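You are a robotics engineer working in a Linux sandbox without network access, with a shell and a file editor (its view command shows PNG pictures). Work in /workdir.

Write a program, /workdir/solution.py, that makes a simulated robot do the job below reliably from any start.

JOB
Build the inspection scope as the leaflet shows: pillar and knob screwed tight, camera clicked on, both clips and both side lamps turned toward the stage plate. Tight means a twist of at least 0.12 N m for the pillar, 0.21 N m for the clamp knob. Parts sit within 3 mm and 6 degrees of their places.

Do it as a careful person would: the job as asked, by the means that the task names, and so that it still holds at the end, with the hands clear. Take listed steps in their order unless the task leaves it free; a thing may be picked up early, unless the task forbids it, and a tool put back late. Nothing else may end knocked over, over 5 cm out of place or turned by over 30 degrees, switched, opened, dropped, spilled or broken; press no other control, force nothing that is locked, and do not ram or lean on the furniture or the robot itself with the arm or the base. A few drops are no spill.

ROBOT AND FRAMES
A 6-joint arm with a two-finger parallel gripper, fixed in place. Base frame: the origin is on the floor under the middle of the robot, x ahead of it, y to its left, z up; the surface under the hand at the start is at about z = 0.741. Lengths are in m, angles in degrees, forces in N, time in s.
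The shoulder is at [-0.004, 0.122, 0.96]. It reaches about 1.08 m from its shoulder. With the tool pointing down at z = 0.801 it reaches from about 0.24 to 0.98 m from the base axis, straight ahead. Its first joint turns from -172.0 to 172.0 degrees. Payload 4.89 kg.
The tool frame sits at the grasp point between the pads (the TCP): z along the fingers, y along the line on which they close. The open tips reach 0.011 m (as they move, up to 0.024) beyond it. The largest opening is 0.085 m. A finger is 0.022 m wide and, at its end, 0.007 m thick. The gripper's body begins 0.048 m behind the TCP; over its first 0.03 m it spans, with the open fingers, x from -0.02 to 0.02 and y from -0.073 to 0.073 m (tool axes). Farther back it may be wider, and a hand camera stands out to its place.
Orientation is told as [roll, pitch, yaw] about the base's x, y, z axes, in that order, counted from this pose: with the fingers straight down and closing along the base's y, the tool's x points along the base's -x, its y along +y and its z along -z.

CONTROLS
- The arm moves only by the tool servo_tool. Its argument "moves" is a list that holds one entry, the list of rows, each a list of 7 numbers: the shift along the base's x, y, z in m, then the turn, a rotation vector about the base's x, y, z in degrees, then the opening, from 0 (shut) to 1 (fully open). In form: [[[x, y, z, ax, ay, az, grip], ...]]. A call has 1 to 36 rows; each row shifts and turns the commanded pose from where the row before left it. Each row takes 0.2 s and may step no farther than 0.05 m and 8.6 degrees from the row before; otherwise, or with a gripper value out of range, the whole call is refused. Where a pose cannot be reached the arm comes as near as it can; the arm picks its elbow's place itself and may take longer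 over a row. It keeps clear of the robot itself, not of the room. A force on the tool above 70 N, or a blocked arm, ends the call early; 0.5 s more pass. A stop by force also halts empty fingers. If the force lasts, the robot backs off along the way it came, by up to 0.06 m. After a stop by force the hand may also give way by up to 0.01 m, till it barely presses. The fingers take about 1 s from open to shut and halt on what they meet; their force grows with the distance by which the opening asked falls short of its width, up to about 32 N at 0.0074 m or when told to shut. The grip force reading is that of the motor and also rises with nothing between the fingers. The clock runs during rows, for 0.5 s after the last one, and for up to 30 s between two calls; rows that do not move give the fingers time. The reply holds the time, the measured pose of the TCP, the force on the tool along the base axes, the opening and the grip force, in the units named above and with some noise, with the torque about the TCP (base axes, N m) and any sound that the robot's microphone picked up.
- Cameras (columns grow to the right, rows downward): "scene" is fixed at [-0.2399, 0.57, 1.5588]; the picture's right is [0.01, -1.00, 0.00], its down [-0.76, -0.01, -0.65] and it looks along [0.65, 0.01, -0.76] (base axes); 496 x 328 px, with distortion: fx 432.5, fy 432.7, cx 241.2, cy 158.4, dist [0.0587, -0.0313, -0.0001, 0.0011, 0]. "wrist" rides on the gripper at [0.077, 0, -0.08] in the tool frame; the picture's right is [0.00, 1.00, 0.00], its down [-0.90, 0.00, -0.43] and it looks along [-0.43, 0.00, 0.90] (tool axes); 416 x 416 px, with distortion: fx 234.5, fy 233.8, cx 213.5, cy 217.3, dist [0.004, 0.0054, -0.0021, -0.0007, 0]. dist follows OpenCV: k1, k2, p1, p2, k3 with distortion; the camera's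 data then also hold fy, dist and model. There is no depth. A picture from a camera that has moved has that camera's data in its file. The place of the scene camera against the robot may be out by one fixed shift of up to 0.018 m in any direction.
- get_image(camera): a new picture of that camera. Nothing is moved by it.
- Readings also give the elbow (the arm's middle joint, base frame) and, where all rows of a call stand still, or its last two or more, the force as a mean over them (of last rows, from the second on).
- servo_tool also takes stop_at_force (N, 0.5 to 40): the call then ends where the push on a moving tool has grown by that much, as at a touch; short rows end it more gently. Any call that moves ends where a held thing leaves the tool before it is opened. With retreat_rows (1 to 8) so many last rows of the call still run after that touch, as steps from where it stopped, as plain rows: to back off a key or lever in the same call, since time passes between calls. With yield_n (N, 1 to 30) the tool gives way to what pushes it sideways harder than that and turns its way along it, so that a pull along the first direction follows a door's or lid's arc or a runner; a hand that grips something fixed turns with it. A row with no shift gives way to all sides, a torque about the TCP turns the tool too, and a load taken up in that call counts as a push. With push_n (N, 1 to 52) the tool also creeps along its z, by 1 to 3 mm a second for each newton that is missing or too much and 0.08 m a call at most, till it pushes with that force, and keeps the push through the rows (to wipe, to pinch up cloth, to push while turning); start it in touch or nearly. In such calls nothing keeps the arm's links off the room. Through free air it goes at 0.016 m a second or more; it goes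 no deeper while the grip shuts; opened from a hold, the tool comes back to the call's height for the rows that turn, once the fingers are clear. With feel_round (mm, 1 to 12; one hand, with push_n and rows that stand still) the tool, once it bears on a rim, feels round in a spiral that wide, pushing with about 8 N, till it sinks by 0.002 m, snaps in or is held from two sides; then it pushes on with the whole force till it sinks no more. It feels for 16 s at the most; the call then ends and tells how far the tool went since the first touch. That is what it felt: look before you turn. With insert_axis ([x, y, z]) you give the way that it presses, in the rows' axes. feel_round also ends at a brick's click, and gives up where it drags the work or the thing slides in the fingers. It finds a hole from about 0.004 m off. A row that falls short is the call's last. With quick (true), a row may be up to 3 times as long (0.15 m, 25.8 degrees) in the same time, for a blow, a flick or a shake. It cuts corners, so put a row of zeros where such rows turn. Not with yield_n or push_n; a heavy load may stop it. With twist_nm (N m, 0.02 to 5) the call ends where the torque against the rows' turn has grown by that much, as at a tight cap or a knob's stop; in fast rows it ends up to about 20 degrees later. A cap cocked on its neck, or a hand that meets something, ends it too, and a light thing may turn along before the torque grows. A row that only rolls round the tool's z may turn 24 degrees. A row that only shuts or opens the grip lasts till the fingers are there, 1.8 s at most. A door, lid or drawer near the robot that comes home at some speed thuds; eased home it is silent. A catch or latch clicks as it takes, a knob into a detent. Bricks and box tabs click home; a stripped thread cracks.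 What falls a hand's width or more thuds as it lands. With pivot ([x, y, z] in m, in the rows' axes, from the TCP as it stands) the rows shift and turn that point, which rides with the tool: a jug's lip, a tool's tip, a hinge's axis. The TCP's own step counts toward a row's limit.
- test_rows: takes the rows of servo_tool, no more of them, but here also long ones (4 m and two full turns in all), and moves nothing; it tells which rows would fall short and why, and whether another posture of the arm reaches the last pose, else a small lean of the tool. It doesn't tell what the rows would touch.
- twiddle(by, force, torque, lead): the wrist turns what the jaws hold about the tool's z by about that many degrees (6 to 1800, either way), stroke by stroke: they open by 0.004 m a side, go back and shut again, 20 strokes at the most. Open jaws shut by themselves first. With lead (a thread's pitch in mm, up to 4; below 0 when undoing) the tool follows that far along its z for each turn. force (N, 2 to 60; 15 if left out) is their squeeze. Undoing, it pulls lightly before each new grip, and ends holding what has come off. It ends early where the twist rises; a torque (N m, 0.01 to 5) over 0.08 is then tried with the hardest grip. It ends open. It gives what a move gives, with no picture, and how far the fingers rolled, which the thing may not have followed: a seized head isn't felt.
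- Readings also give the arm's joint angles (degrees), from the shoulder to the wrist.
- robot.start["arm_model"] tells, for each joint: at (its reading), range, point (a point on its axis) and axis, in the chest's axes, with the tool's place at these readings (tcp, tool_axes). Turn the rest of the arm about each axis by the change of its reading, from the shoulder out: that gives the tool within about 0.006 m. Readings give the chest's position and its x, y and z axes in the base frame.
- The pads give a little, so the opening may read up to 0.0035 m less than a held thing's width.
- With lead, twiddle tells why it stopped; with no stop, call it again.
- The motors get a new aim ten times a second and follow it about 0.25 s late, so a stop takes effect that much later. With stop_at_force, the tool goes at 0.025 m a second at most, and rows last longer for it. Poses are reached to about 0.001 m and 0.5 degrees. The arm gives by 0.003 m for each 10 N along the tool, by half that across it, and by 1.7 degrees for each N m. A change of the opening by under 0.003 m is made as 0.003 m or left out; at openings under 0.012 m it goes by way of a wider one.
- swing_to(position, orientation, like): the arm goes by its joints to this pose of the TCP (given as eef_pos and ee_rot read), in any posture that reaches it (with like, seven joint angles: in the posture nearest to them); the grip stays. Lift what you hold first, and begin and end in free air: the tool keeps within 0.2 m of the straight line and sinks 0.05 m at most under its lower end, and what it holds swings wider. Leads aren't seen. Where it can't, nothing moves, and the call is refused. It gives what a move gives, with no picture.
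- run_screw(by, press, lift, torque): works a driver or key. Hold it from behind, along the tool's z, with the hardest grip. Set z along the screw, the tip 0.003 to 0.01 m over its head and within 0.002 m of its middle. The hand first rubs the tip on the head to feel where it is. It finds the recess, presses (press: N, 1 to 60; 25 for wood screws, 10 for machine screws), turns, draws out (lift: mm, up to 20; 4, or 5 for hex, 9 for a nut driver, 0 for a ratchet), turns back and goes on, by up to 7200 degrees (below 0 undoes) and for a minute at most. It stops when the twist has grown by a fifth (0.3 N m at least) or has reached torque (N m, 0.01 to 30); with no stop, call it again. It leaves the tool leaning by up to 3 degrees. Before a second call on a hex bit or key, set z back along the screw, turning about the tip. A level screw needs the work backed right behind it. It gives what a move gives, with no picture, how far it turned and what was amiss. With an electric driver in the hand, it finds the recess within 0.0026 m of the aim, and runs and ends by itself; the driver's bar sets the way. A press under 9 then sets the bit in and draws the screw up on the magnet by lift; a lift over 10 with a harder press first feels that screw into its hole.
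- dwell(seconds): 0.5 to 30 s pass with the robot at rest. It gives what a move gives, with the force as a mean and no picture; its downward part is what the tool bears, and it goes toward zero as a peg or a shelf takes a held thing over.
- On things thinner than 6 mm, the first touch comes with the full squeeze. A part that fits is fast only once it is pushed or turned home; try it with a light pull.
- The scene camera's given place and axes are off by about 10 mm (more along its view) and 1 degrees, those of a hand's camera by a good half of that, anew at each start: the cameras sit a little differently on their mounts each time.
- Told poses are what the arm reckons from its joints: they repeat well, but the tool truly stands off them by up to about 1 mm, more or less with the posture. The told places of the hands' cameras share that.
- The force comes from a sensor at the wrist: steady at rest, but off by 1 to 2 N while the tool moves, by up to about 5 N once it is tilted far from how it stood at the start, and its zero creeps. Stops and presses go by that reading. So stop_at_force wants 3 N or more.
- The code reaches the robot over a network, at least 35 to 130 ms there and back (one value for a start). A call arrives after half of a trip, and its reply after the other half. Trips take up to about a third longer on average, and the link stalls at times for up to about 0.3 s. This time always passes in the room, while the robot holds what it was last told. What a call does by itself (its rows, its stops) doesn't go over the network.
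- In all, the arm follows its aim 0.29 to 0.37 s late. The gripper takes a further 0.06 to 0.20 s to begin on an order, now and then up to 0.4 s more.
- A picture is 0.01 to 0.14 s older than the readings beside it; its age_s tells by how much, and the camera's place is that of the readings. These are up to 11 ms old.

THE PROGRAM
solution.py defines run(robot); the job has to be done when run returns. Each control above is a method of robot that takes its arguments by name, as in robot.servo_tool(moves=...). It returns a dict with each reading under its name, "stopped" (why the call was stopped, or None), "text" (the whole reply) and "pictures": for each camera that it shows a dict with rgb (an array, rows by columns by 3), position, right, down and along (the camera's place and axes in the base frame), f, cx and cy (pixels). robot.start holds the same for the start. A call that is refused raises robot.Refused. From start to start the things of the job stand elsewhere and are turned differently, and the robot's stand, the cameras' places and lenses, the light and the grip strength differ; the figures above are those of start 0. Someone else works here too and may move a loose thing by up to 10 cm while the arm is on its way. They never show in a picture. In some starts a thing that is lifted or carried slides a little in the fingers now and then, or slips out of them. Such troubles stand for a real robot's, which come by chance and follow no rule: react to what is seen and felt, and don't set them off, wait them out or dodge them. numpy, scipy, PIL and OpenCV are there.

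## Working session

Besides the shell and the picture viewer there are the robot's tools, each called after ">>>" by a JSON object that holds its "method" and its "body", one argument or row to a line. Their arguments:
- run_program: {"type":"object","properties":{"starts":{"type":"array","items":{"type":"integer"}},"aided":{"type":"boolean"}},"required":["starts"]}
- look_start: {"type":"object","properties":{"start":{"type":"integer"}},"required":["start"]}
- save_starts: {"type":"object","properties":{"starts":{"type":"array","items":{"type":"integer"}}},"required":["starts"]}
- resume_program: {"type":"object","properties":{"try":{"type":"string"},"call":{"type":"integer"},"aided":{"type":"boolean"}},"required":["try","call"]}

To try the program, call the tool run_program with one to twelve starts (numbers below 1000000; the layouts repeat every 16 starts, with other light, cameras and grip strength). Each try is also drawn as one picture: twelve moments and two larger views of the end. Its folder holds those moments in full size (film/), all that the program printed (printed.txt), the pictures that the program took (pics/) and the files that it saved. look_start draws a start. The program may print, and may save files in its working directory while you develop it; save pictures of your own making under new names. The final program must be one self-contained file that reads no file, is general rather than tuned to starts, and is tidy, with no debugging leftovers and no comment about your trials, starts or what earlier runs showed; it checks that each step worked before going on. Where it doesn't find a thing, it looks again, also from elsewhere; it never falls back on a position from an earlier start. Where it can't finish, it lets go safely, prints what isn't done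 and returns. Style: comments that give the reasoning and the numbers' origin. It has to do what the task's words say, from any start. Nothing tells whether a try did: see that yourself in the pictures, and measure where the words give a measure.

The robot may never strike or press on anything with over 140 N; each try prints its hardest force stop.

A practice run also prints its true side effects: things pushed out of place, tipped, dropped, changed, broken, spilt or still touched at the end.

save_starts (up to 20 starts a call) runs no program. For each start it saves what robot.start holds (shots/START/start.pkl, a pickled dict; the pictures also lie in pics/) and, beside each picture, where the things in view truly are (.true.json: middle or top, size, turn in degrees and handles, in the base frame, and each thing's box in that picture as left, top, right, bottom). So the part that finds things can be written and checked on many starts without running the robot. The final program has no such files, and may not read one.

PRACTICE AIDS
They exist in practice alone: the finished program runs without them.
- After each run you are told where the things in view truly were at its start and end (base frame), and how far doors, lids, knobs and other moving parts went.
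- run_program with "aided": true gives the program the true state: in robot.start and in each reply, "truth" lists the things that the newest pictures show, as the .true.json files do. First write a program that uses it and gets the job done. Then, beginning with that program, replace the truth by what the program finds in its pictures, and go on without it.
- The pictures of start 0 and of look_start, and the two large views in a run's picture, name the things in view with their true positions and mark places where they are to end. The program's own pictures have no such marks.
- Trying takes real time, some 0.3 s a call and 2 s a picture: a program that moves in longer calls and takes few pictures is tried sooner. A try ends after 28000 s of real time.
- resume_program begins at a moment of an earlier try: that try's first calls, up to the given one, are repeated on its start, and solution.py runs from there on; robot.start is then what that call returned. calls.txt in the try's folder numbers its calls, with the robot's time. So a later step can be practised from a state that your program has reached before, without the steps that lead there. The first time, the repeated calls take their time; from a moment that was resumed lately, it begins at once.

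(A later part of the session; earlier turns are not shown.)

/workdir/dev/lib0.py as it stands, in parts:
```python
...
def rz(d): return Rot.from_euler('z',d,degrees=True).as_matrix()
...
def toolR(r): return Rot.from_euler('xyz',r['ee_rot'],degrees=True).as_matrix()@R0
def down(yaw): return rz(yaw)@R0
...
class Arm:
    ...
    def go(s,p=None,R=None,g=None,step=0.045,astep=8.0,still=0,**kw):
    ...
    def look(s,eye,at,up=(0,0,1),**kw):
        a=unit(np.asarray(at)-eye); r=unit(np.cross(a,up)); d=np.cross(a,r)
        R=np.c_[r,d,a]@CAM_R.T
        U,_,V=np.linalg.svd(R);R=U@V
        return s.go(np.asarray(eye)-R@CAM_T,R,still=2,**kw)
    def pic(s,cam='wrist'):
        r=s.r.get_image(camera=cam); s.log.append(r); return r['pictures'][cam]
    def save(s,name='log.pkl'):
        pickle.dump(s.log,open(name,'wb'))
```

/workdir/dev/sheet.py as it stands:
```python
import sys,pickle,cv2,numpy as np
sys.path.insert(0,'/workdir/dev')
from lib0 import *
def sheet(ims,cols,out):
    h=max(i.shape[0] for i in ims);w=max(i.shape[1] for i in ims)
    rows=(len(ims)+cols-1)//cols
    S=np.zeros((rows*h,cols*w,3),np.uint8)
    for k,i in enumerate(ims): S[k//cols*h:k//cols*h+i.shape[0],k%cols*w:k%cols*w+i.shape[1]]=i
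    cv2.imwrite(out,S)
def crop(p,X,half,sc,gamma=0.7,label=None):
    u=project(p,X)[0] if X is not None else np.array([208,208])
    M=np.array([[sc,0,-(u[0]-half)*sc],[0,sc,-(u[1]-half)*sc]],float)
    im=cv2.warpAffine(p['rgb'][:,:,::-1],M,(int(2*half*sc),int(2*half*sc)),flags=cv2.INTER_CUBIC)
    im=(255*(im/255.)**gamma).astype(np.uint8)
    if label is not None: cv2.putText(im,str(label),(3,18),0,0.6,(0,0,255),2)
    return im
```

View /workdir/v/a.png

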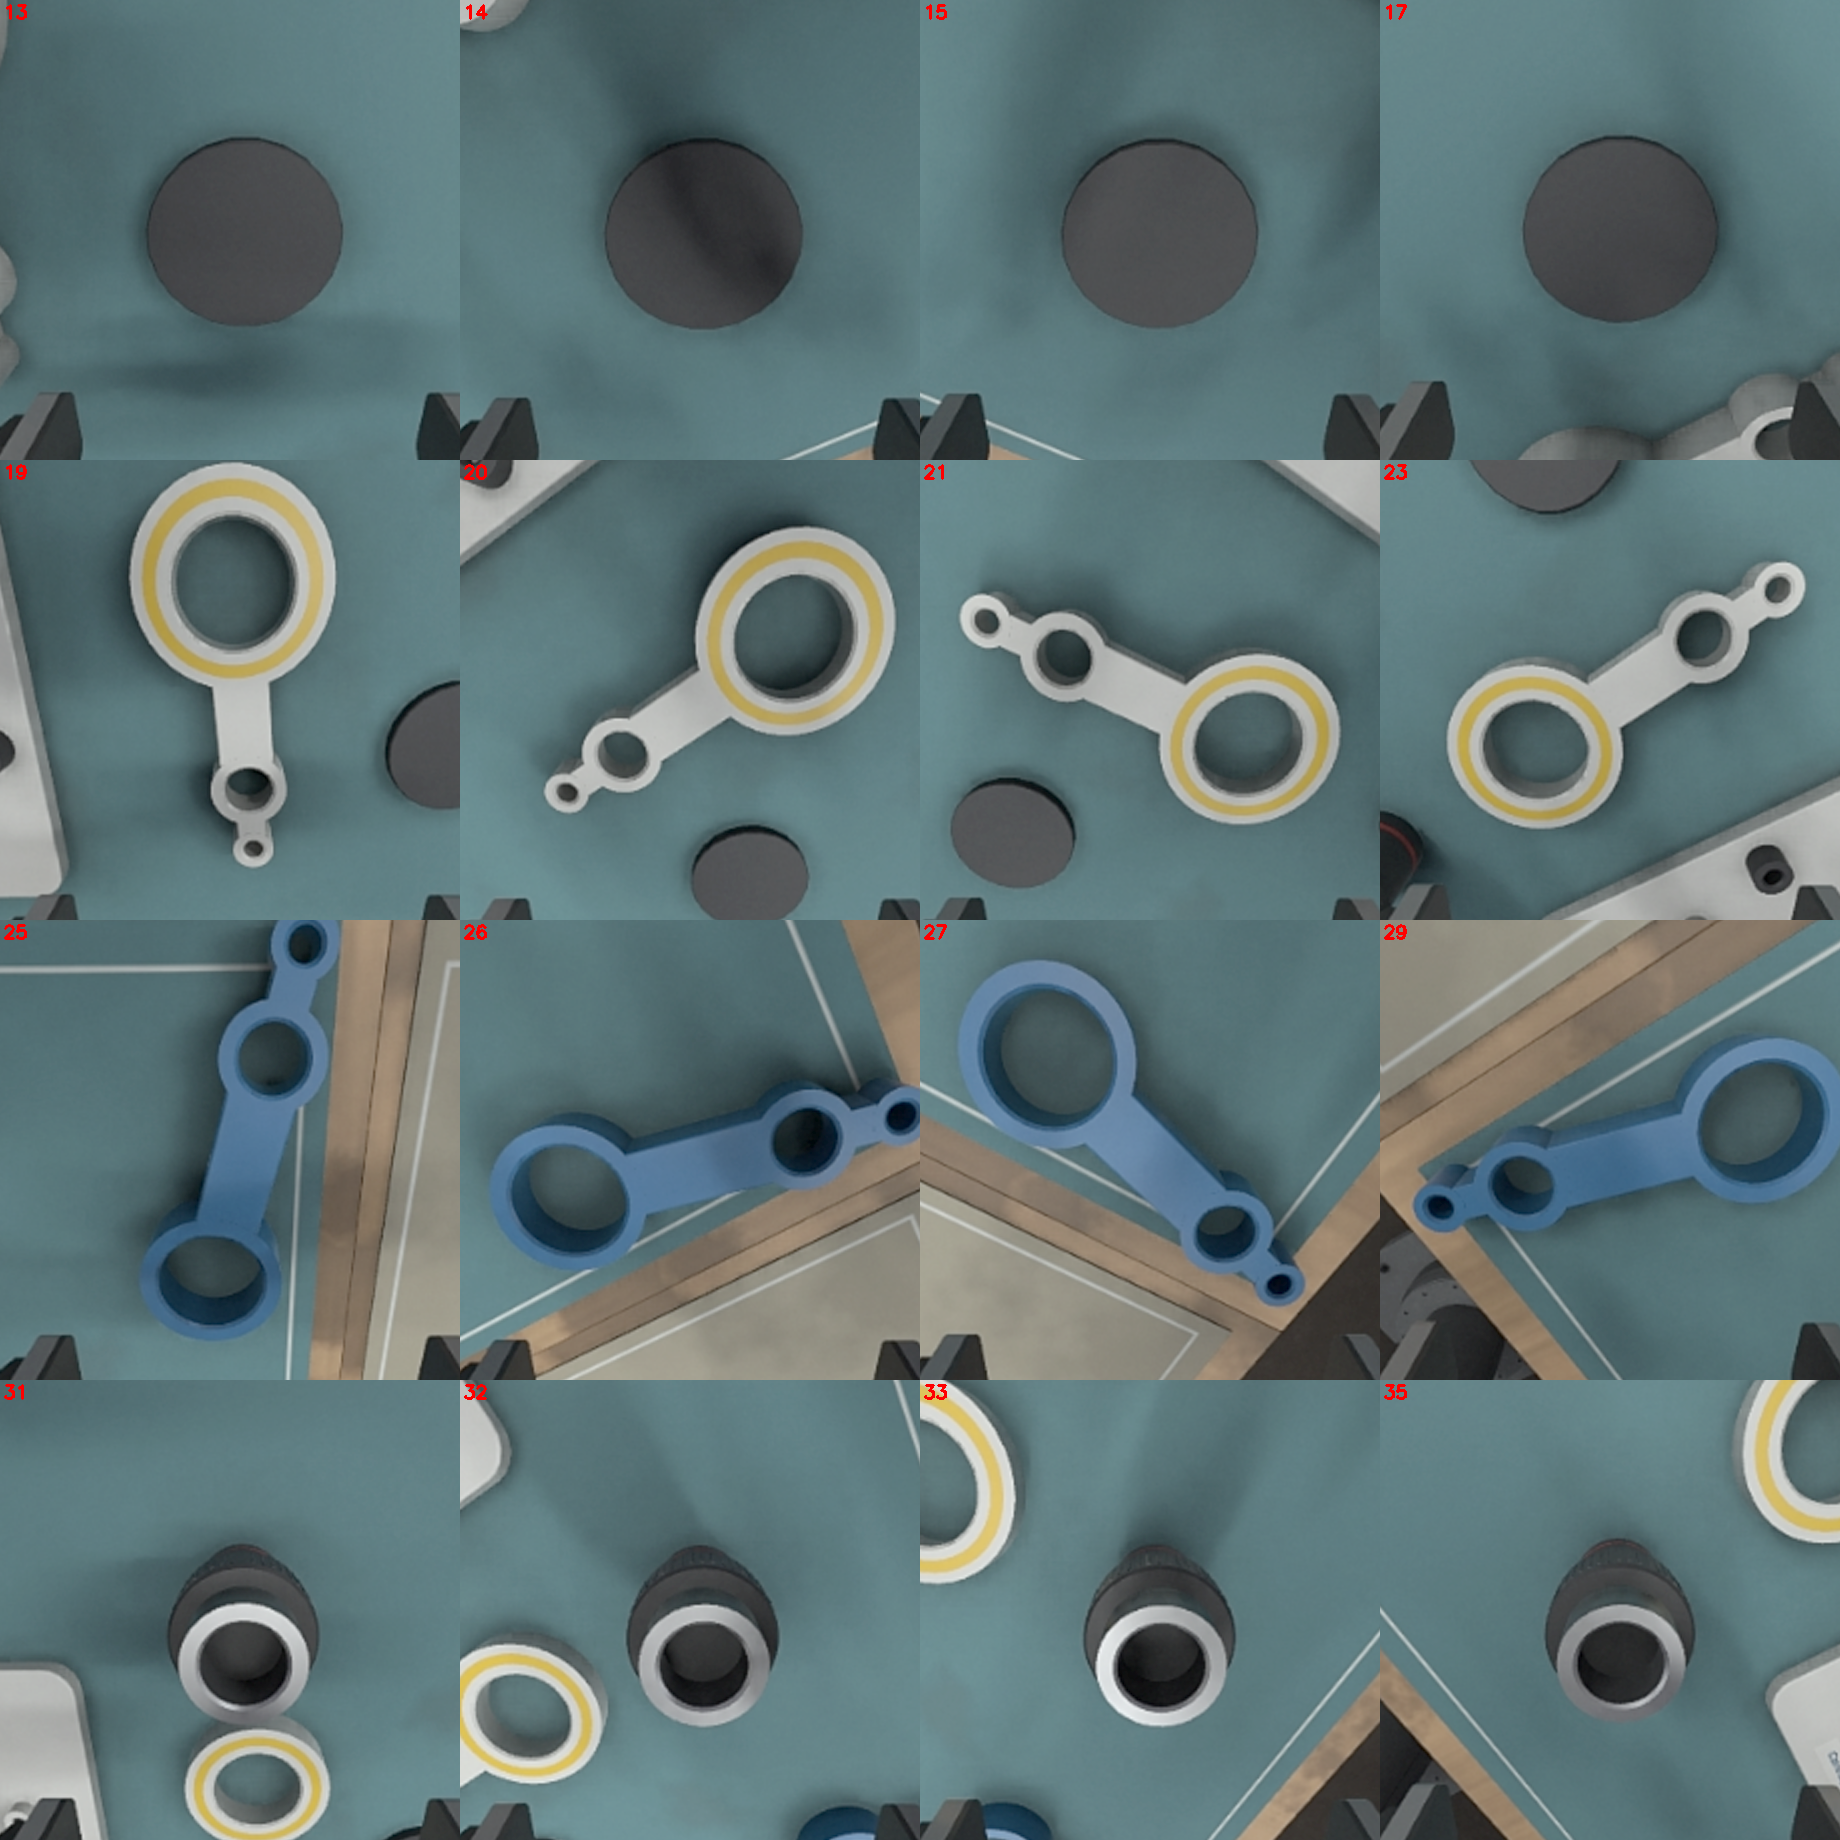

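View /workdir/v/b.png

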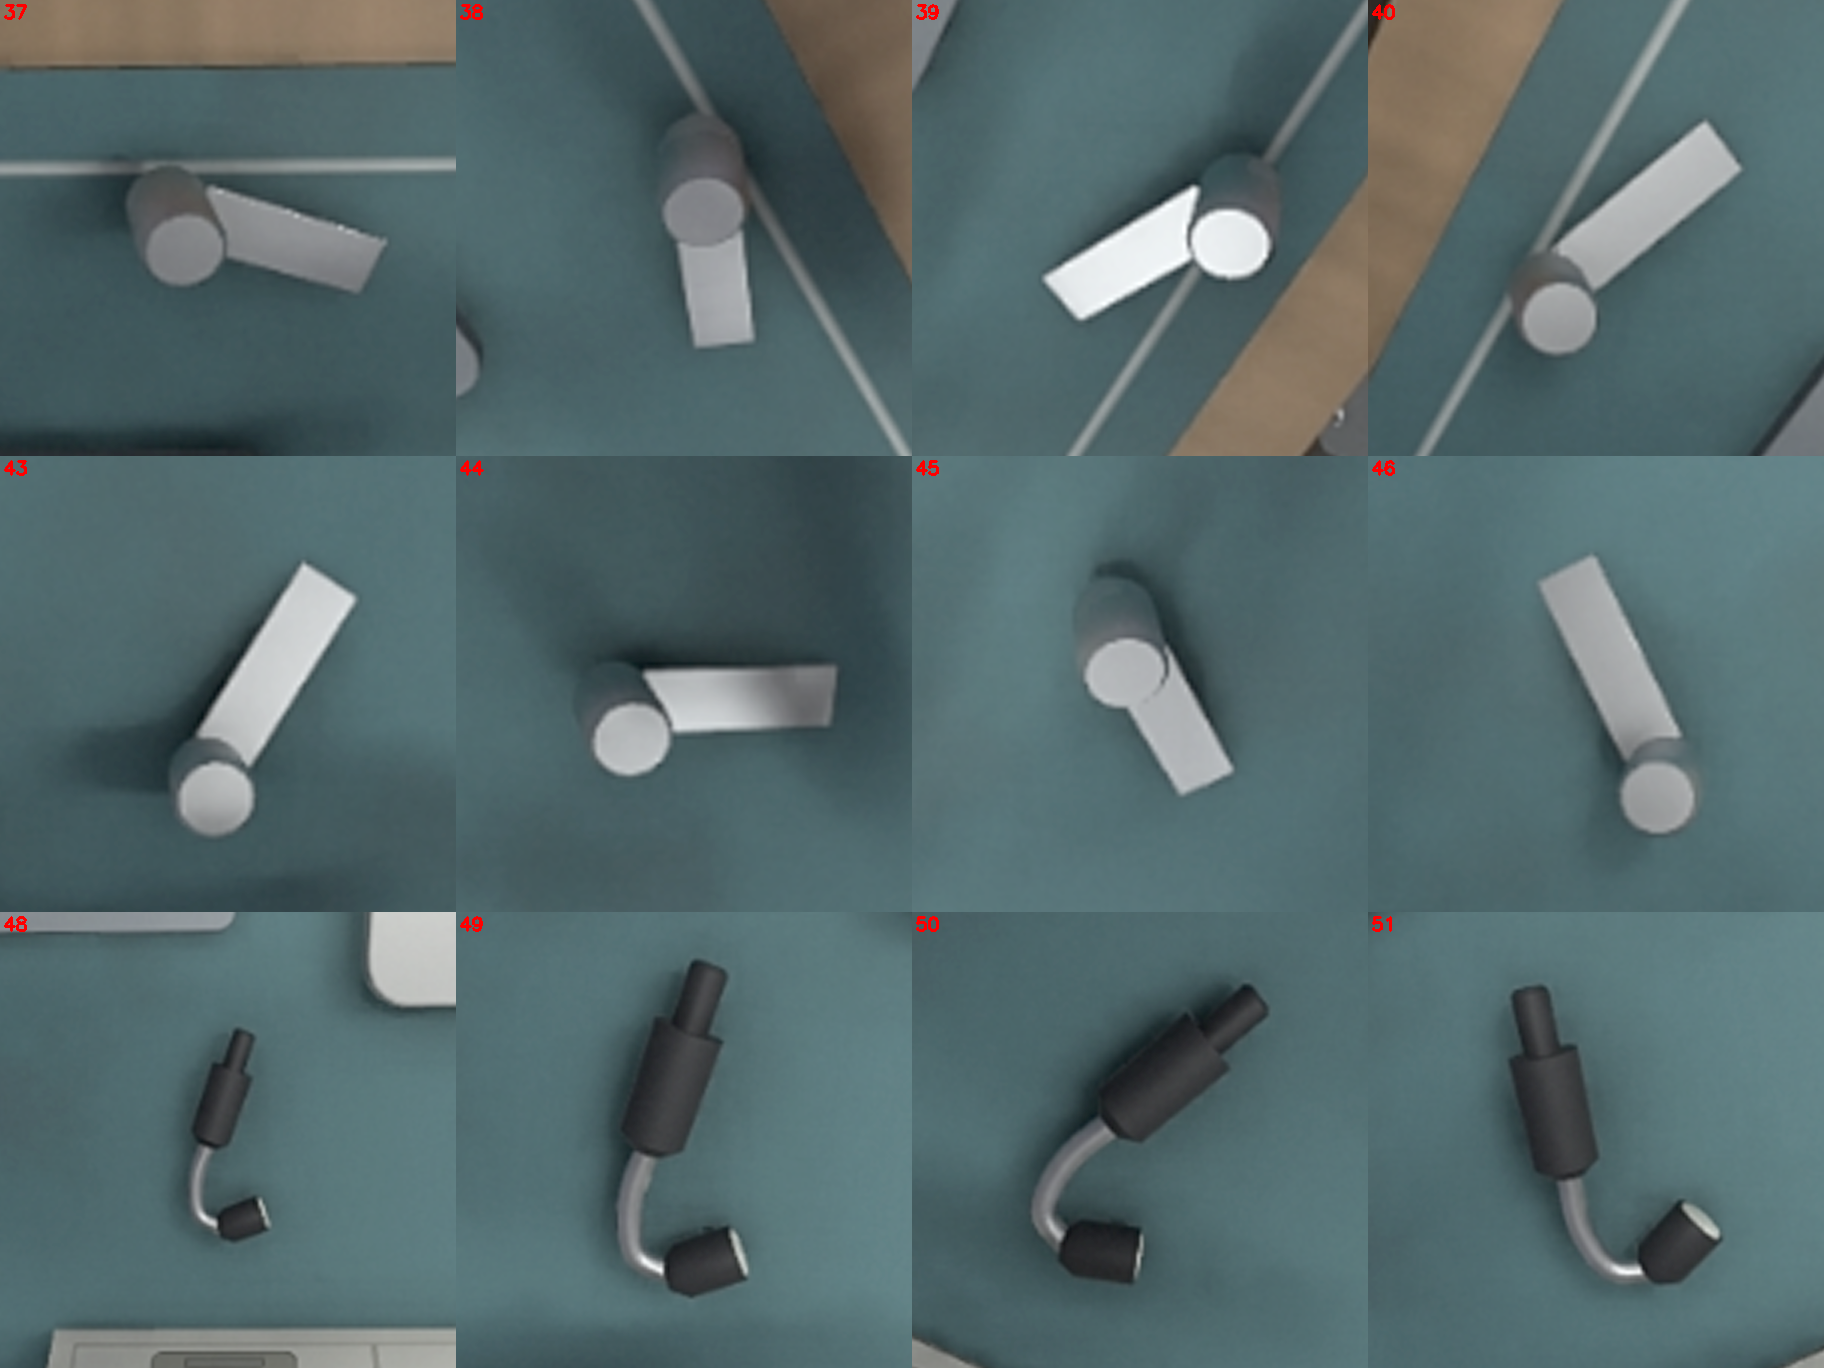

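```bash
cd /workdir; cat dev/lib0.py > solution.py; cat >> solution.py <<'EOF'
def run(robot):
    a=Arm(robot)
    def view(c,yaw,h,off=0.045):
        R=down(yaw); f=rz(yaw)@[1,0,0]
        p=np.array([c[0],c[1],h])+f*(0.077-off)
        a.go(p,R,still=2); a.pic()
    def obl(c,yaw,el,d):
        f=rz(yaw)@[np.cos(np.radians(el)),0,-np.sin(np.radians(el))]
        a.go([a.p[0],a.p[1],0.95])
        a.look(np.array(c)-f*d+[0,0,0.12],np.array(c)+[0,0,0.12],up=(0,0,-1))
        a.look(np.array(c)-f*d,c,up=(0,0,-1)); a.pic()
    a.go([0.55,0.0,1.0])
    obl((0.77,0.014,0.76),0,40,0.17)   #0 base
    obl((0.81,0.014,0.76),0,35,0.14)   #1 base rear
    obl((0.614,0.176,0.79),0,30,0.18)  #2 zoom
    obl((0.614,0.176,0.79),60,30,0.18) #3
    obl((0.575,-0.053,0.75),50,35,0.16) #4 clip
    obl((0.522,-0.114,0.75),-20,35,0.16) #5 clip
    obl((0.586,-0.322,0.757),0,35,0.17) #6 washer
    obl((0.729,-0.396,0.755),-10,35,0.17) #7 knob
    obl((0.796,-0.29,0.86),0,25,0.17) #8 pillar top
    obl((0.796,-0.29,0.78),0,30,0.19) #9 pillar foot
    obl((0.958,-0.306,0.762),-45,40,0.17) #10 adapter
    obl((0.755,-0.125,0.77),0,35,0.17) #11 camera
    obl((0.755,-0.125,0.77),-70,35,0.17) #12 camera
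    obl((0.778,0.279,0.746),0,35,0.16) #13 plate
    obl((0.753,0.186,0.751),-70,35,0.17) #14 ring
    obl((0.571,0.355,0.753),70,35,0.17) #15 arm
    obl((0.494,-0.3,0.772),0,35,0.17) #16 sleeve
    a.go([a.p[0],a.p[1],0.95])
    view((0.6,-0.2),0,0.95) #17
    for y in (0,90,-90): view((0.624,-0.201),y,0.82) #18-20
    for y in (0,-60): view((0.586,-0.322),y,0.83) #21,22
    a.go([a.p[0],a.p[1],0.95])
    for y in (0,90,-90): view((0.796,-0.29),y,0.93) #23-25
    a.go([0.62,0.05,0.95],down(0))
    for g in (1,0.8,0.6,0.4,0.25,0.12,0): # 26-32
        a.go(g=g,still=6); a.pic(); print(g,a.last['gripper_width'],a.last['grasp_force'])
    a.pic('scene')
    a.save()
EOF
```

```text
(no output)
```

>>> {"method": "run_program", "body": {
  "starts": [7],
  "aided": true
}}

```text
start 7: the program ran to its end; ended at 160 s after 105 calls; force stops 0; side effects: none; picture: runs/005_start7/film.png
truly, at the start (base frame, m): scope base middle [0.75, 0.014, 0.76], turned -90.0 degrees; stage plate middle [0.778, 0.279, 0.746], turned 98.0 degrees; stage clip middle [0.522, -0.114, 0.75], turned 67.0 degrees; side lamp middle [0.897, -0.11, 0.749], turned 69.0 degrees; stage clip middle [0.575, -0.053, 0.75], turned 146.0 degrees; side lamp middle [0.73, -0.255, 0.754], turned -134.0 degrees; guide rod middle [0.796, -0.258, 0.813], turned -90.0 degrees; long sleeve middle [0.494, -0.3, 0.772], turned 97.0 degrees; short sleeve middle [0.624, -0.201, 0.762], turned -1.0 degrees; ring lamp middle [0.753, 0.186, 0.751], turned -86.0 degrees; lens arm middle [0.571, 0.355, 0.753], turned 75.0 degrees; top washer middle [0.586, -0.322, 0.757], turned -90.0 degrees; zoom lens middle [0.614, 0.176, 0.789], turned -22.0 degrees; camera adapter middle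 [0.958, -0.306, 0.762], turned -77.0 degrees; pillar middle [0.796, -0.322, 0.821], turned -90.0 degrees; clamp knob middle [0.729, -0.396, 0.755], turned 50.0 degrees
truly, at the end (base frame, m): scope base middle [0.75, 0.014, 0.76], turned -90.0 degrees; stage plate middle [0.778, 0.279, 0.746], turned 98.0 degrees; stage clip middle [0.522, -0.114, 0.75], turned 67.0 degrees; side lamp middle [0.897, -0.11, 0.749], turned 69.0 degrees; stage clip middle [0.575, -0.053, 0.75], turned 146.0 degrees; side lamp middle [0.73, -0.255, 0.754], turned -134.0 degrees; guide rod middle [0.796, -0.258, 0.813], turned -90.0 degrees; long sleeve middle [0.494, -0.3, 0.772], turned 97.0 degrees; short sleeve middle [0.624, -0.201, 0.762], turned -1.0 degrees; ring lamp middle [0.753, 0.186, 0.751], turned -86.0 degrees; lens arm middle [0.571, 0.355, 0.753], turned 75.0 degrees; top washer middle [0.586, -0.322, 0.757], turned -90.0 degrees; zoom lens middle [0.614, 0.176, 0.789], turned -22.0 degrees; camera adapter middle [0.958, -0.306, 0.762], turned -77.0 degrees; pillar middle [0.796, -0.322, 0.821], turned -90.0 degrees; video camera middle [0.753, -0.116, 0.77], turned -167.0 degrees
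1 0.0853 0.1
0.8 0.0685 0.1
0.6 0.0512 0.3
0.4 0.0344 0.0
0.25 0.0211 0.1
0.12 0.0104 0.0
0 0.0 28.7
```

```bash
cd /workdir; python3 - <<'EOF'
import sys;sys.path.insert(0,'dev')
from sheet import *
L=pickle.load(open('runs/005_start7/log.pkl','rb'))
P=[r['pictures'].get('wrist') for r in L]
sheet([crop(P[i],None,115,2,label=i) for i in range(16)],4,'v/a.png')
sheet([crop(P[i],None,208,1.1,label=i) for i in list(range(16,27))+[28,29,30,31,32]],4,'v/b.png')
EOF
```

```text
(no output)
```

View /workdir/v/a.png

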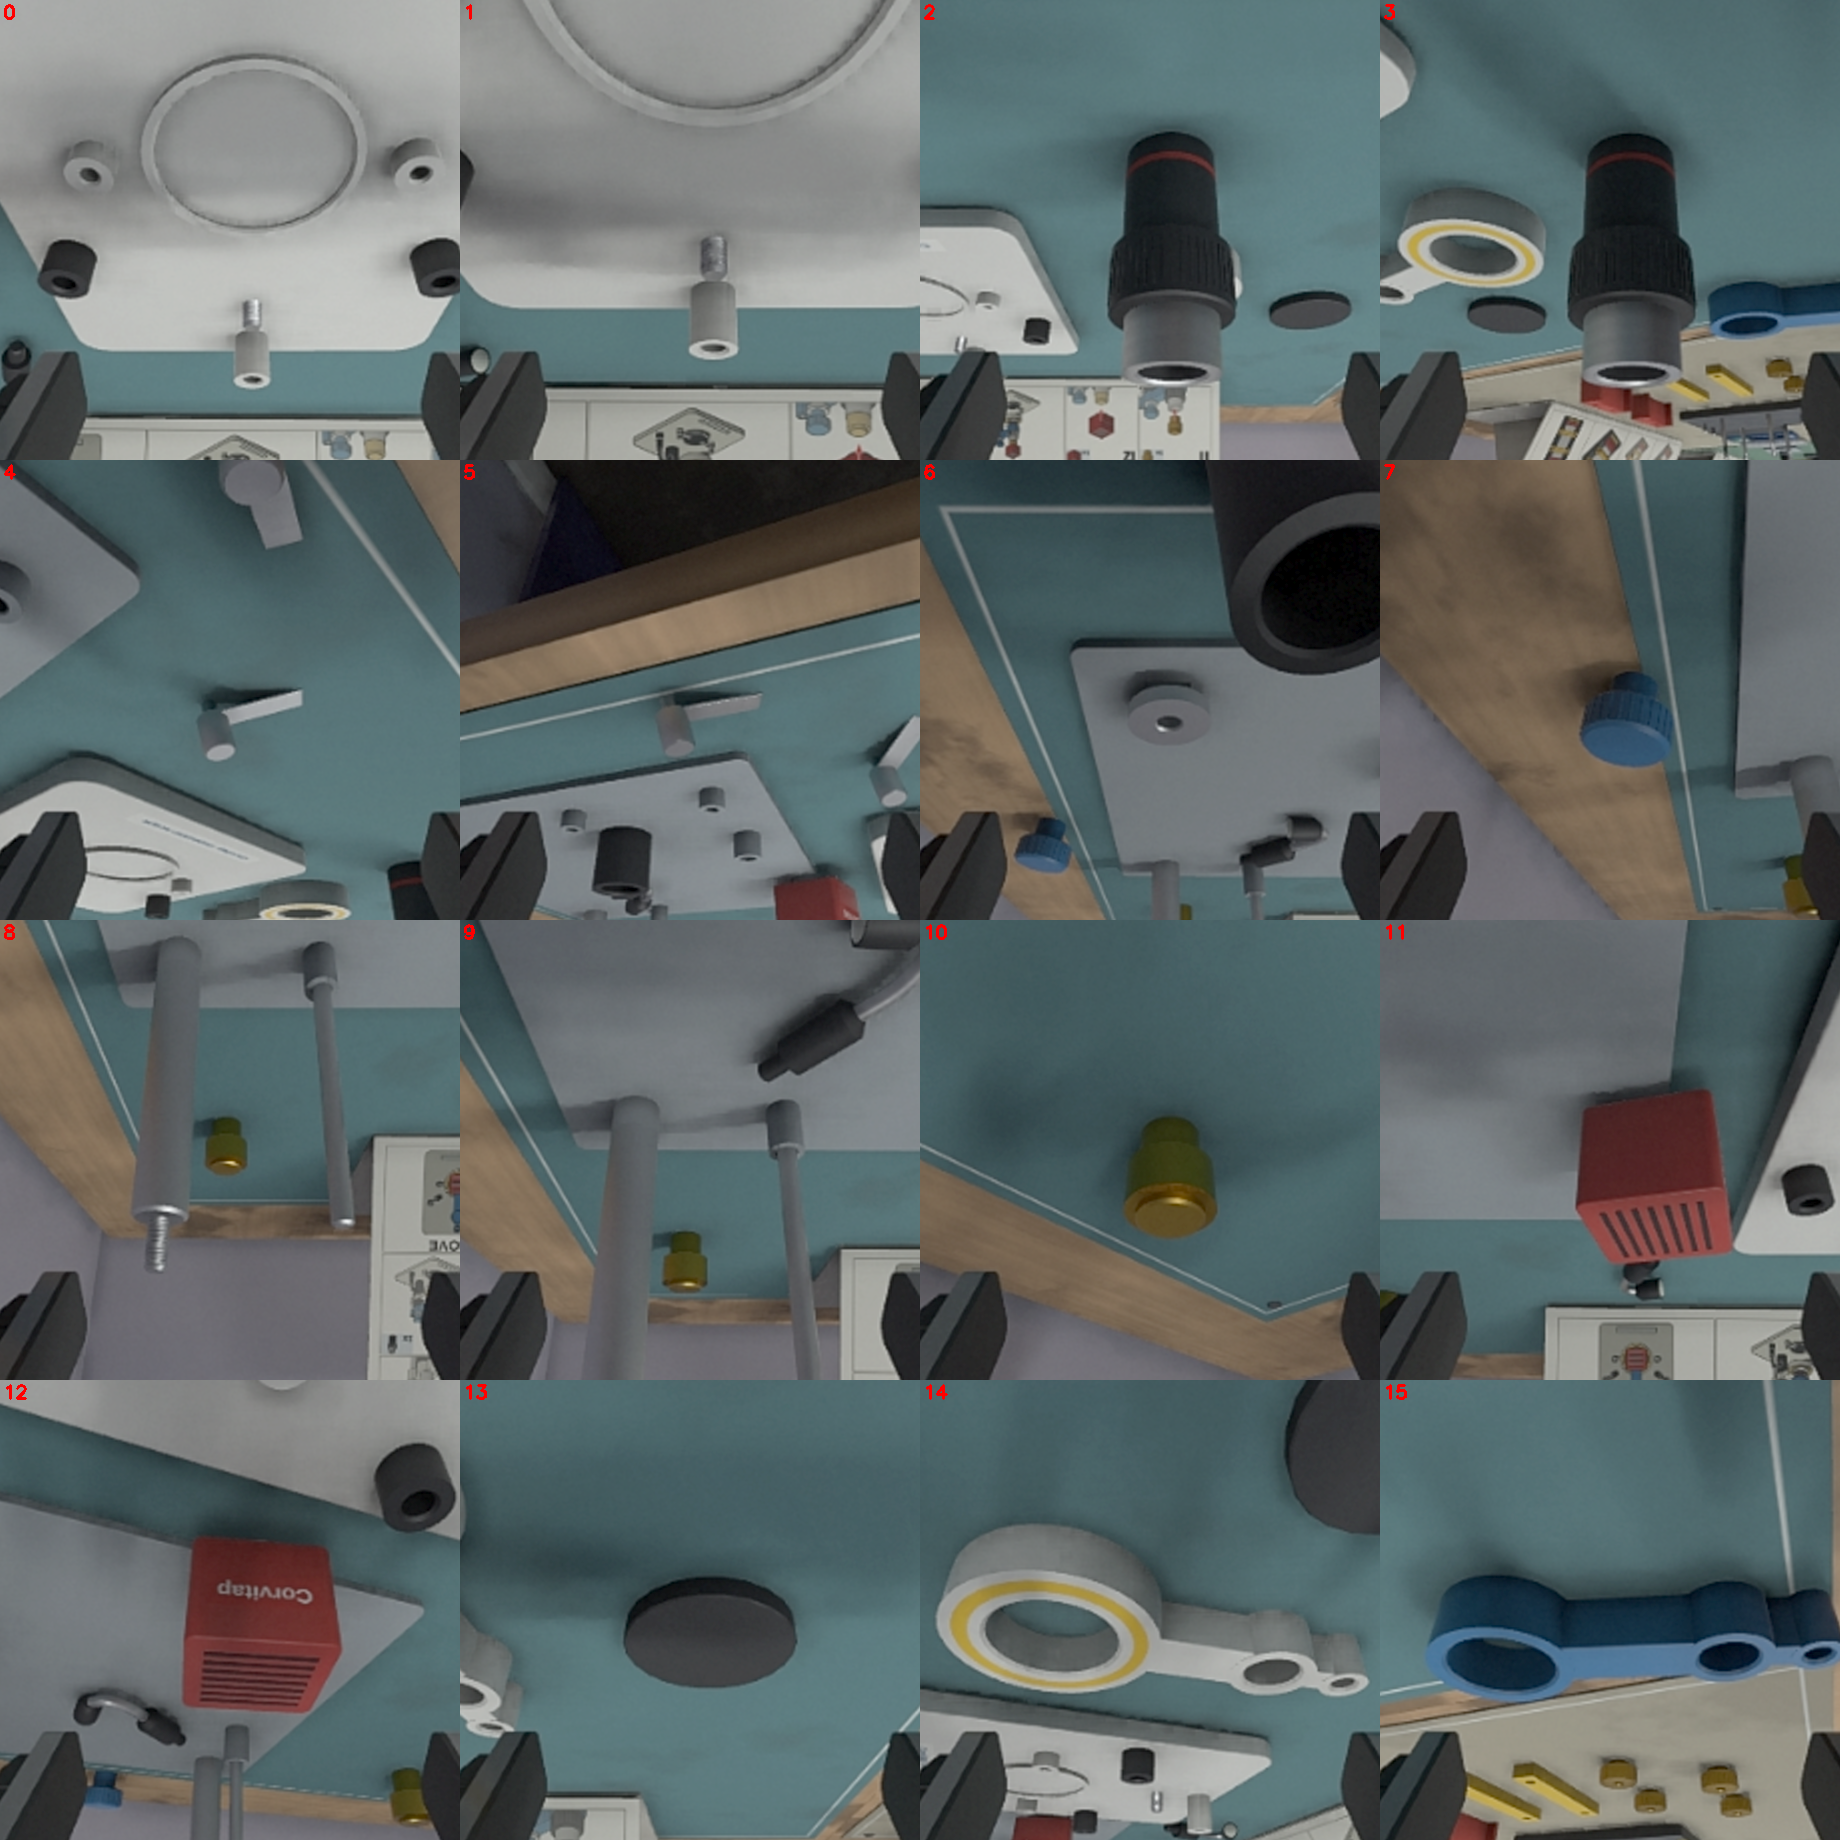

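View /workdir/v/b.png

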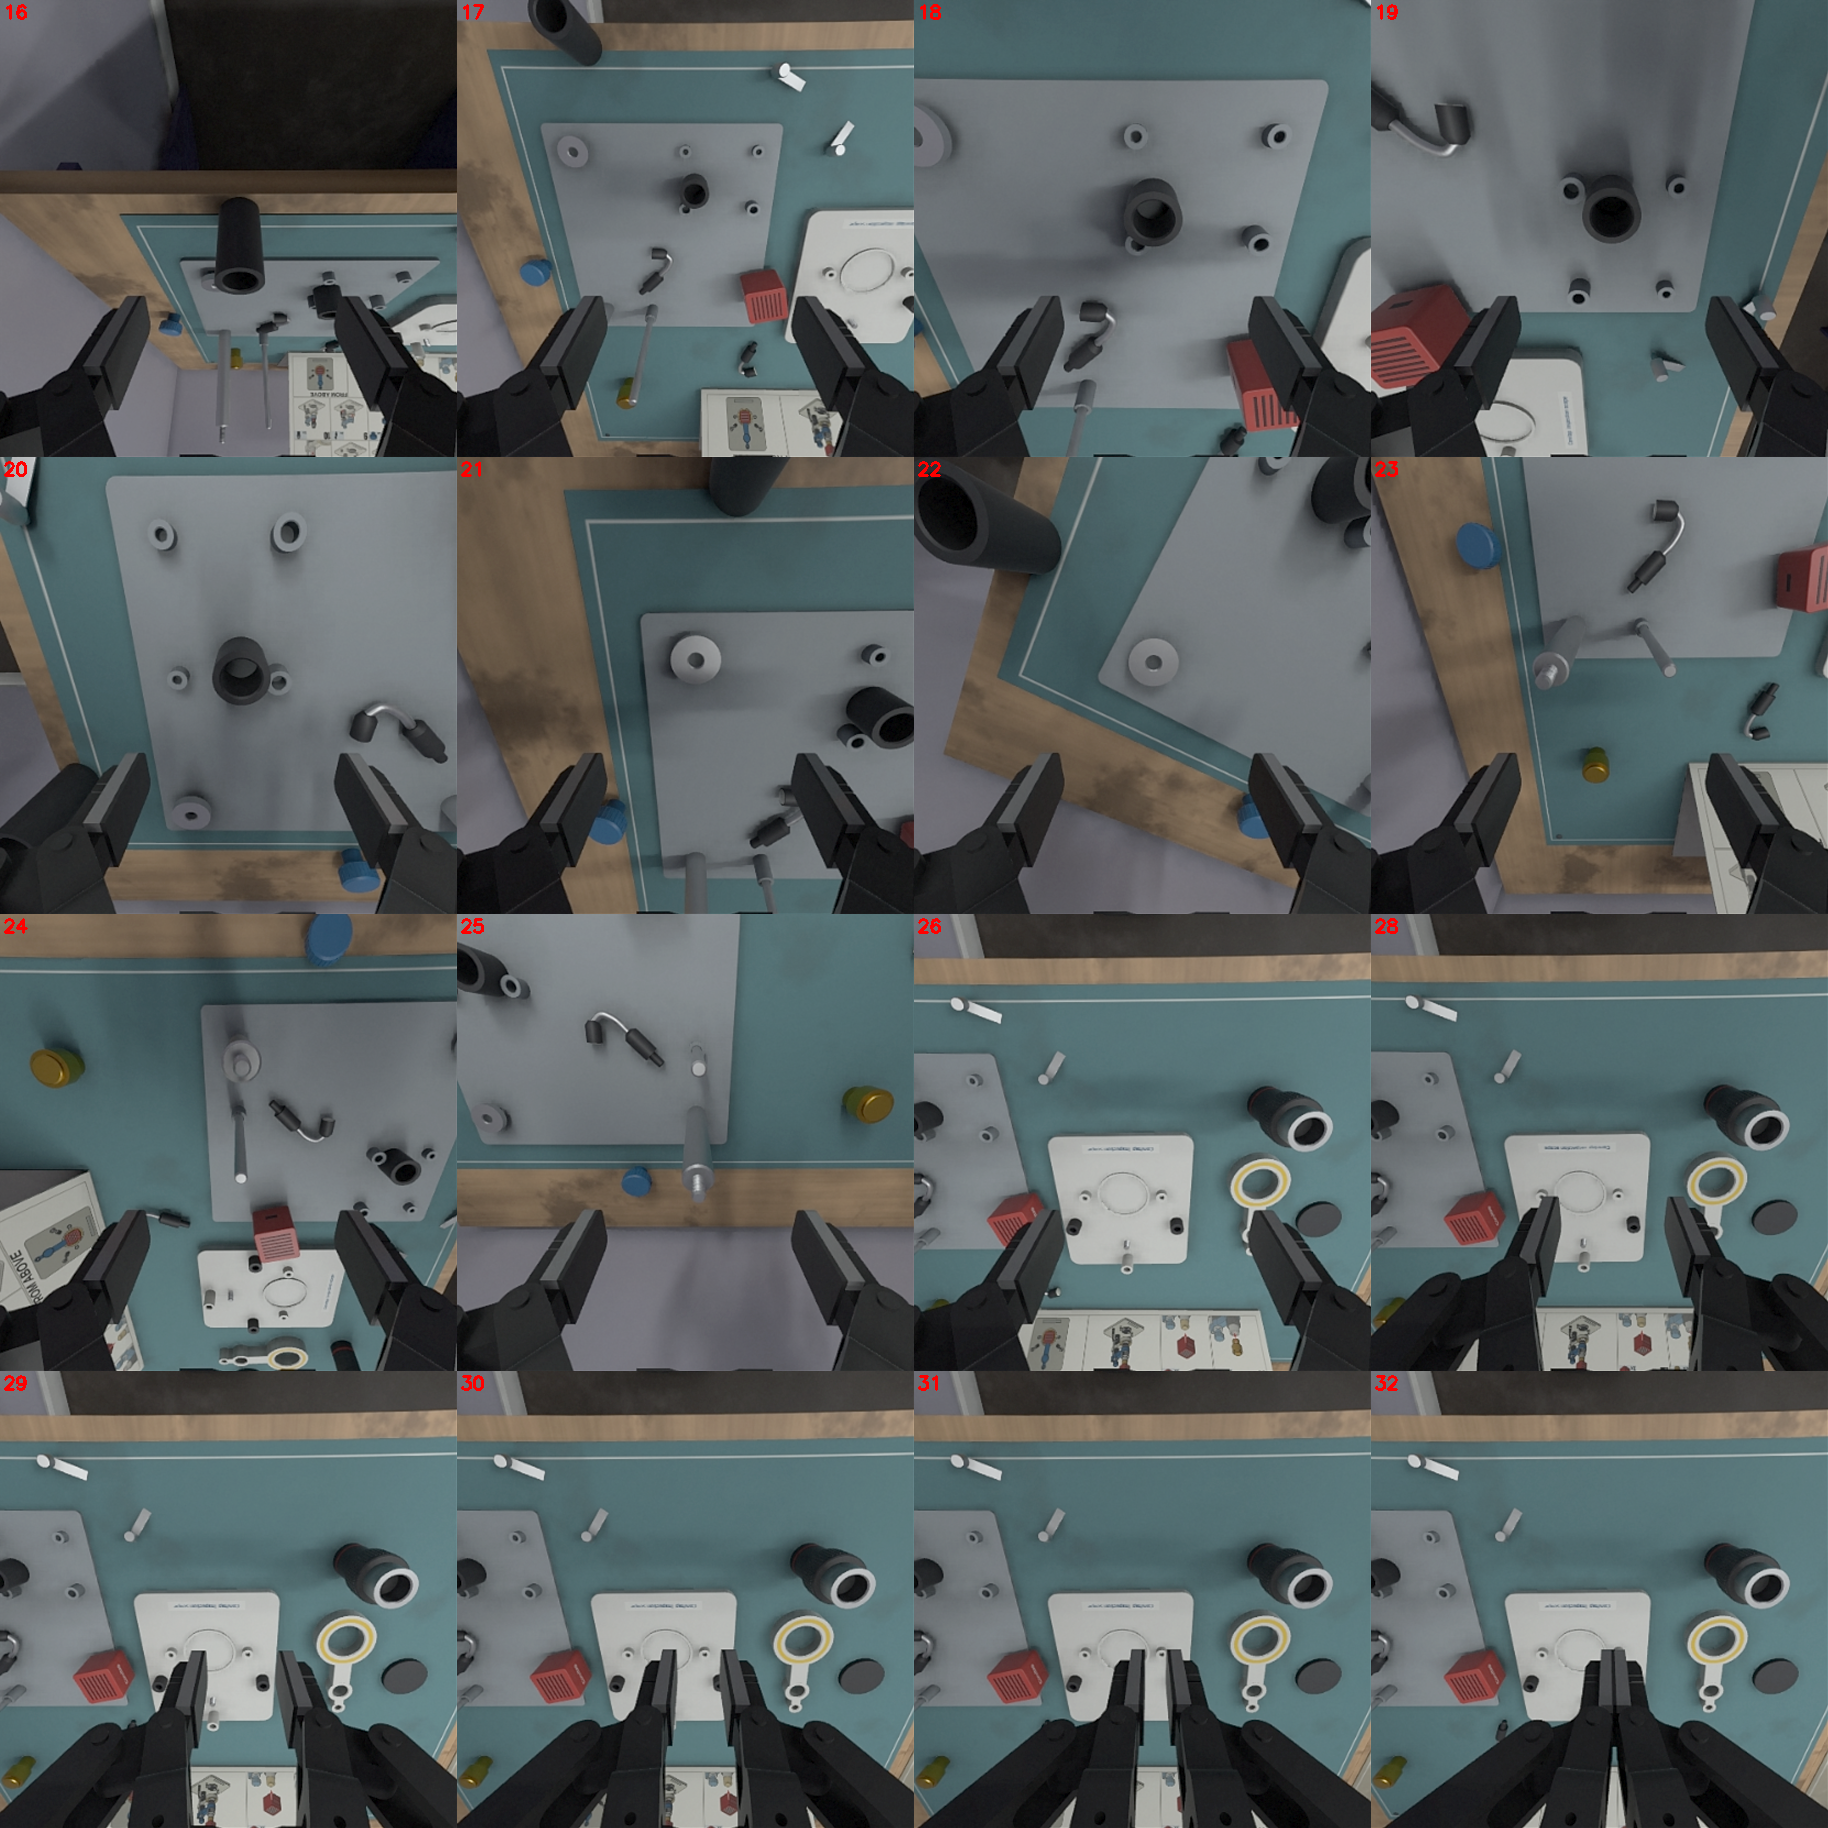

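```bash
cd /workdir; python3 - <<'EOF'
import sys;sys.path.insert(0,'dev')
from sheet import *
import json
np.set_printoptions(precision=4,suppress=True,linewidth=200)
for i in range(16):
    s=pickle.load(open(f'shots/{i}/start.pkl','rb'))
    m=s['arm_model']; p=s['pictures']['wrist']
    R=toolR(s)
    T=json.load(open(f'shots/{i}/pics/000_scene.true.json'))['things']
    ax=np.array(s['chest position'])+np.array(m['point'][0])
    far=sorted([(round(float(np.hypot(t['centre'][0]-ax[0],t['centre'][1]-ax[1])),2),t['name']) for t in T])[::-1]
    print(i,s['chest position'],m['point'][0],R.T@(p['position']-s['eef_pos']),p['cx'],p['cy'],far[:3],far[-1])
L=pickle.load(open('runs/004_start7/log.pkl','rb'))
for r in L[:12]:
    p=r['pictures']['wrist'];R=toolR(r)
    print(r['eef_pos'],r['ee_rot'],R.T@(p['position']-r['eef_pos']),R.T@p['along'],r['wrist_force'],r['joint angles'])
print(L[0]['text'][:600]); print(L[0].keys())
EOF
```

```text
0 [0.0001, -0.0, 0.9601] [0.06, 0.0, 0.0] [ 0.0763 -0.0005 -0.0794] 213.5 217.3 [(0.96, 'camera adapter'), (0.92, 'lens arm'), (0.91, 'ring lamp')] (0.55, 'side lamp')
1 [0.0001, 0.0001, 0.96] [0.06, 0.0, 0.0] [ 0.0769  0.0005 -0.0795] 213.5 217.3 [(0.84, 'clamp knob'), (0.81, 'side lamp'), (0.75, 'long sleeve')] (0.48, 'camera adapter')
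2 [0.0001, -0.0, 0.96] [0.06, 0.0, 0.0] [ 0.0782  0.0004 -0.0791] 213.5 217.3 [(1.05, 'short sleeve'), (0.99, 'ring lamp'), (0.92, 'stage plate')] (0.57, 'clamp knob')
3 [0.0001, -0.0, 0.9599] [0.06, 0.0, 0.0] [ 0.0772  0.0011 -0.0793] 213.5 217.3 [(0.92, 'camera adapter'), (0.91, 'stage clip'), (0.91, 'long sleeve')] (0.53, 'short sleeve')
4 [0.0, -0.0, 0.9599] [0.06, 0.0, 0.0] [ 0.0754 -0.0001 -0.0785] 213.5 217.3 [(0.96, 'side lamp'), (0.91, 'short sleeve'), (0.91, 'lens arm')] (0.56, 'clamp knob')
5 [-0.0, 0.0, 0.9599] [0.06, 0.0, 0.0] [ 0.0773  0.0008 -0.0796] 213.5 217.3 [(0.98, 'lens arm'), (0.88, 'clamp knob'), (0.85, 'short sleeve')] (0.49, 'side lamp')
6 [0.0, 0.0001, 0.9601] [0.06, 0.0, 0.0] [ 0.0773 -0.0009 -0.0794] 213.5 217.3 [(0.92, 'lens arm'), (0.87, 'stage clip'), (0.85, 'pillar')] (0.54, 'side lamp')
7 [-0.0, 0.0001, 0.9601] [0.06, 0.0, 0.0] [ 0.0769  0.0011 -0.0791] 213.5 217.3 [(0.95, 'camera adapter'), (0.84, 'side lamp'), (0.8, 'pillar')] (0.48, 'stage clip')
8 [0.0001, 0.0001, 0.9601] [0.06, 0.0, 0.0] [ 0.0765  0.0009 -0.0793] 213.5 217.3 [(1.0, 'stage plate'), (0.93, 'clamp knob'), (0.89, 'side lamp')] (0.55, 'side lamp')
9 [0.0002, 0.0001, 0.9599] [0.06, 0.0, 0.0] [ 0.0779 -0.0009 -0.0795] 213.5 217.3 [(0.89, 'short sleeve'), (0.87, 'lens arm'), (0.86, 'video camera')] (0.48, 'stage clip')
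10 [0.0, -0.0001, 0.96] [0.06, 0.0, 0.0] [ 0.0775 -0.0006 -0.0796] 213.5 217.3 [(0.95, 'lens arm'), (0.91, 'side lamp'), (0.86, 'pillar')] (0.56, 'stage clip')
11 [-0.0001, 0.0, 0.9601] [0.06, 0.0, 0.0] [ 0.077   0.0007 -0.0793] 213.5 217.3 [(0.9, 'ring lamp'), (0.9, 'long sleeve'), (0.88, 'stage clip')] (0.5, 'stage clip')
12 [-0.0001, 0.0, 0.9599] [0.06, 0.0, 0.0] [ 0.0766  0.0007 -0.0792] 213.5 217.3 [(0.99, 'long sleeve'), (0.99, 'lens arm'), (0.88, 'pillar')] (0.57, 'short sleeve')
13 [-0.0, 0.0001, 0.9599] [0.06, 0.0, 0.0] [ 0.0763 -0.0006 -0.0794] 213.5 217.3 [(0.99, 'stage plate'), (0.92, 'side lamp'), (0.9, 'camera adapter')] (0.54, 'stage clip')
14 [-0.0, 0.0001, 0.96] [0.06, 0.0, 0.0] [ 0.0775  0.0008 -0.0794] 213.5 217.3 [(0.94, 'short sleeve'), (0.9, 'camera adapter'), (0.86, 'lens arm')] (0.52, 'stage clip')
15 [-0.0001, 0.0, 0.9599] [0.06, 0.0, 0.0] [ 0.0779  0.0003 -0.0795] 213.5 217.3 [(0.93, 'lens arm'), (0.91, 'long sleeve'), (0.9, 'clamp knob')] (0.53, 'side lamp')Traceback (most recent call last):
  File "<stdin>", line 15, in <module>
  File "/workdir/dev/lib0.py", line 10, in toolR
    def toolR(r): return Rot.from_euler('xyz',r['ee_rot'],degrees=True).as_matrix()@R0
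                                              ~^^^^^^^^^^
KeyError: 'ee_rot'
```

```bash
cd /workdir; python3 - <<'EOF'
import sys;sys.path.insert(0,'dev')
from sheet import *
import json
np.set_printoptions(precision=4,suppress=True,linewidth=200)
L=pickle.load(open('runs/004_start7/log.pkl','rb'))
print(L[0]['text'][:600]); print(L[0].keys())
for r in L[:12]:
    p=r['pictures']['wrist']
    print(p['position'],p['right'],p['down'],p['along'],p['age_s'])
for i in (0,1,2,7):
    s=pickle.load(open(f'shots/{i}/start.pkl','rb'));p=s['pictures']['wrist'];R=toolR(s)
    print(R.T@p['right'],R.T@p['down'],R.T@p['along'],s['pictures']['scene']['f'],s['pictures']['scene']['dist'],p['dist'])
print(pickle.load(open(f'shots/7/start.pkl','rb'))['arm_model'])
EOF
```

```text
taken
dict_keys(['stopped', 'text', 'taken', 'truth', 'pictures'])
[0.5199 0.2519 1.0793] [-0.0003  1.      0.0005] [0.9024 0.0001 0.4308] [ 0.4308  0.0005 -0.9024] 0.027
[0.5197 0.0011 1.0792] [-0.0002  1.      0.0005] [ 0.9026 -0.0001  0.4307] [ 0.4307  0.0005 -0.9026] 0.049
[ 0.5196 -0.2488  1.0789] [0.0003 1.     0.0003] [ 0.9026 -0.0003  0.4304] [ 0.4304  0.0001 -0.9026] 0.028
[ 0.7199 -0.2492  1.079 ] [-0.0002  1.      0.0006] [0.9024 0.     0.4309] [ 0.4309  0.0007 -0.9024] 0.05
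[0.7197 0.0018 1.0794] [0.0001 1.     0.0003] [ 0.9024 -0.0002  0.431 ] [ 0.431   0.0003 -0.9024] 0.026
[0.72   0.2516 1.0792] [-0.0005  1.      0.0006] [0.9026 0.0002 0.4305] [ 0.4305  0.0007 -0.9026] 0.038
[0.7049 0.0157 1.0093] [-0.0001  1.      0.0005] [ 0.9024 -0.0001  0.4309] [ 0.4309  0.0005 -0.9024] 0.043
[0.705  0.0157 0.9395] [-0.0002  1.      0.0005] [0.9025 0.     0.4307] [ 0.4307  0.0006 -0.9025] 0.046
[ 0.727  -0.0224  0.9396] [-0.8646  0.5025 -0.0007] [0.4529 0.7801 0.4317] [ 0.2175  0.3729 -0.902 ] 0.044
[ 0.7722 -0.0231  0.9389] [-0.8664 -0.4992 -0.0029] [-0.4513  0.7808  0.432 ] [-0.2135  0.3756 -0.9019] 0.023
[0.7281 0.0553 0.9392] [ 0.8675  0.4974 -0.0019] [ 0.4495 -0.7824  0.4311] [ 0.2129 -0.3748 -0.9023] 0.041
[0.7729 0.0546 0.9392] [ 0.8664 -0.4993 -0.0011] [-0.4503 -0.7824  0.4302] [-0.2157 -0.3722 -0.9028] 0.023
[ 0.0001  1.     -0.0013] [-0.9019 -0.0004 -0.4319] [-0.4319  0.0013  0.9019] 432.5 [ 0.0587 -0.0313 -0.0001  0.0011  0.    ] [ 0.004   0.0054 -0.0021 -0.0007  0.    ]
[0.0024 1.     0.0005] [-0.9023  0.0024 -0.431 ] [-0.431   0.0005  0.9023] 446.4 [ 0.0587 -0.0313 -0.0001  0.0011  0.    ] [ 0.004   0.0054 -0.0021 -0.0007  0.    ]
[0.0013 1.     0.0003] [-0.9026  0.0013 -0.4305] [-0.4305  0.0003  0.9026] 323.9 [ 0.0587 -0.0313 -0.0001  0.0011  0.    ] [ 0.004   0.0054 -0.0021 -0.0007  0.    ]
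[ 0.      1.     -0.0003] [-0.9025 -0.0002 -0.4309] [-0.4309  0.0004  0.9025] 340.1 [ 0.0587 -0.0313 -0.0001  0.0011  0.    ] [ 0.004   0.0054 -0.0021 -0.0007  0.    ]
{'at': [10.46, -6.82, 0.0, 109.76, 102.96, 90.01, 10.45], 'range': [[-170.0, 170.0], [-95.0, 112.0], [0.0, 0.0], [2.0, 164.0], [-66.0, 273.0], [-170.0, 170.0], [-175.0, 175.0]], 'point': [[0.06, 0.0, 0.0], [0.035, 0.1357, 0.0], [0.035, 0.1357, 0.0], [0.0091, -0.0023, 0.422], [0.3848, 0.0671, 0.3342], [0.3618, 0.1919, 0.3342], [0.4601, 0.2101, 0.2342]], 'axis': [[0.0, 0.0, 1.0], [-0.1815, 0.9834, 0.0], [0.0, 0.0, 0.0], [-0.1815, 0.9834, 0.0], [0.1815, -0.9834, 0.0], [-0.9834, -0.1815, -0.0003], [0.0003, -0.0001, -1.0]], 'slides': [False, False, False, False, False, False, False], 'tcp': [0.4602, 0.2101, 0.0922], 'tool_axes': [[-1.0, -0.0001, -0.0003], [-0.0001, 1.0, -0.0001], [0.0003, -0.0001, -1.0]]}
```

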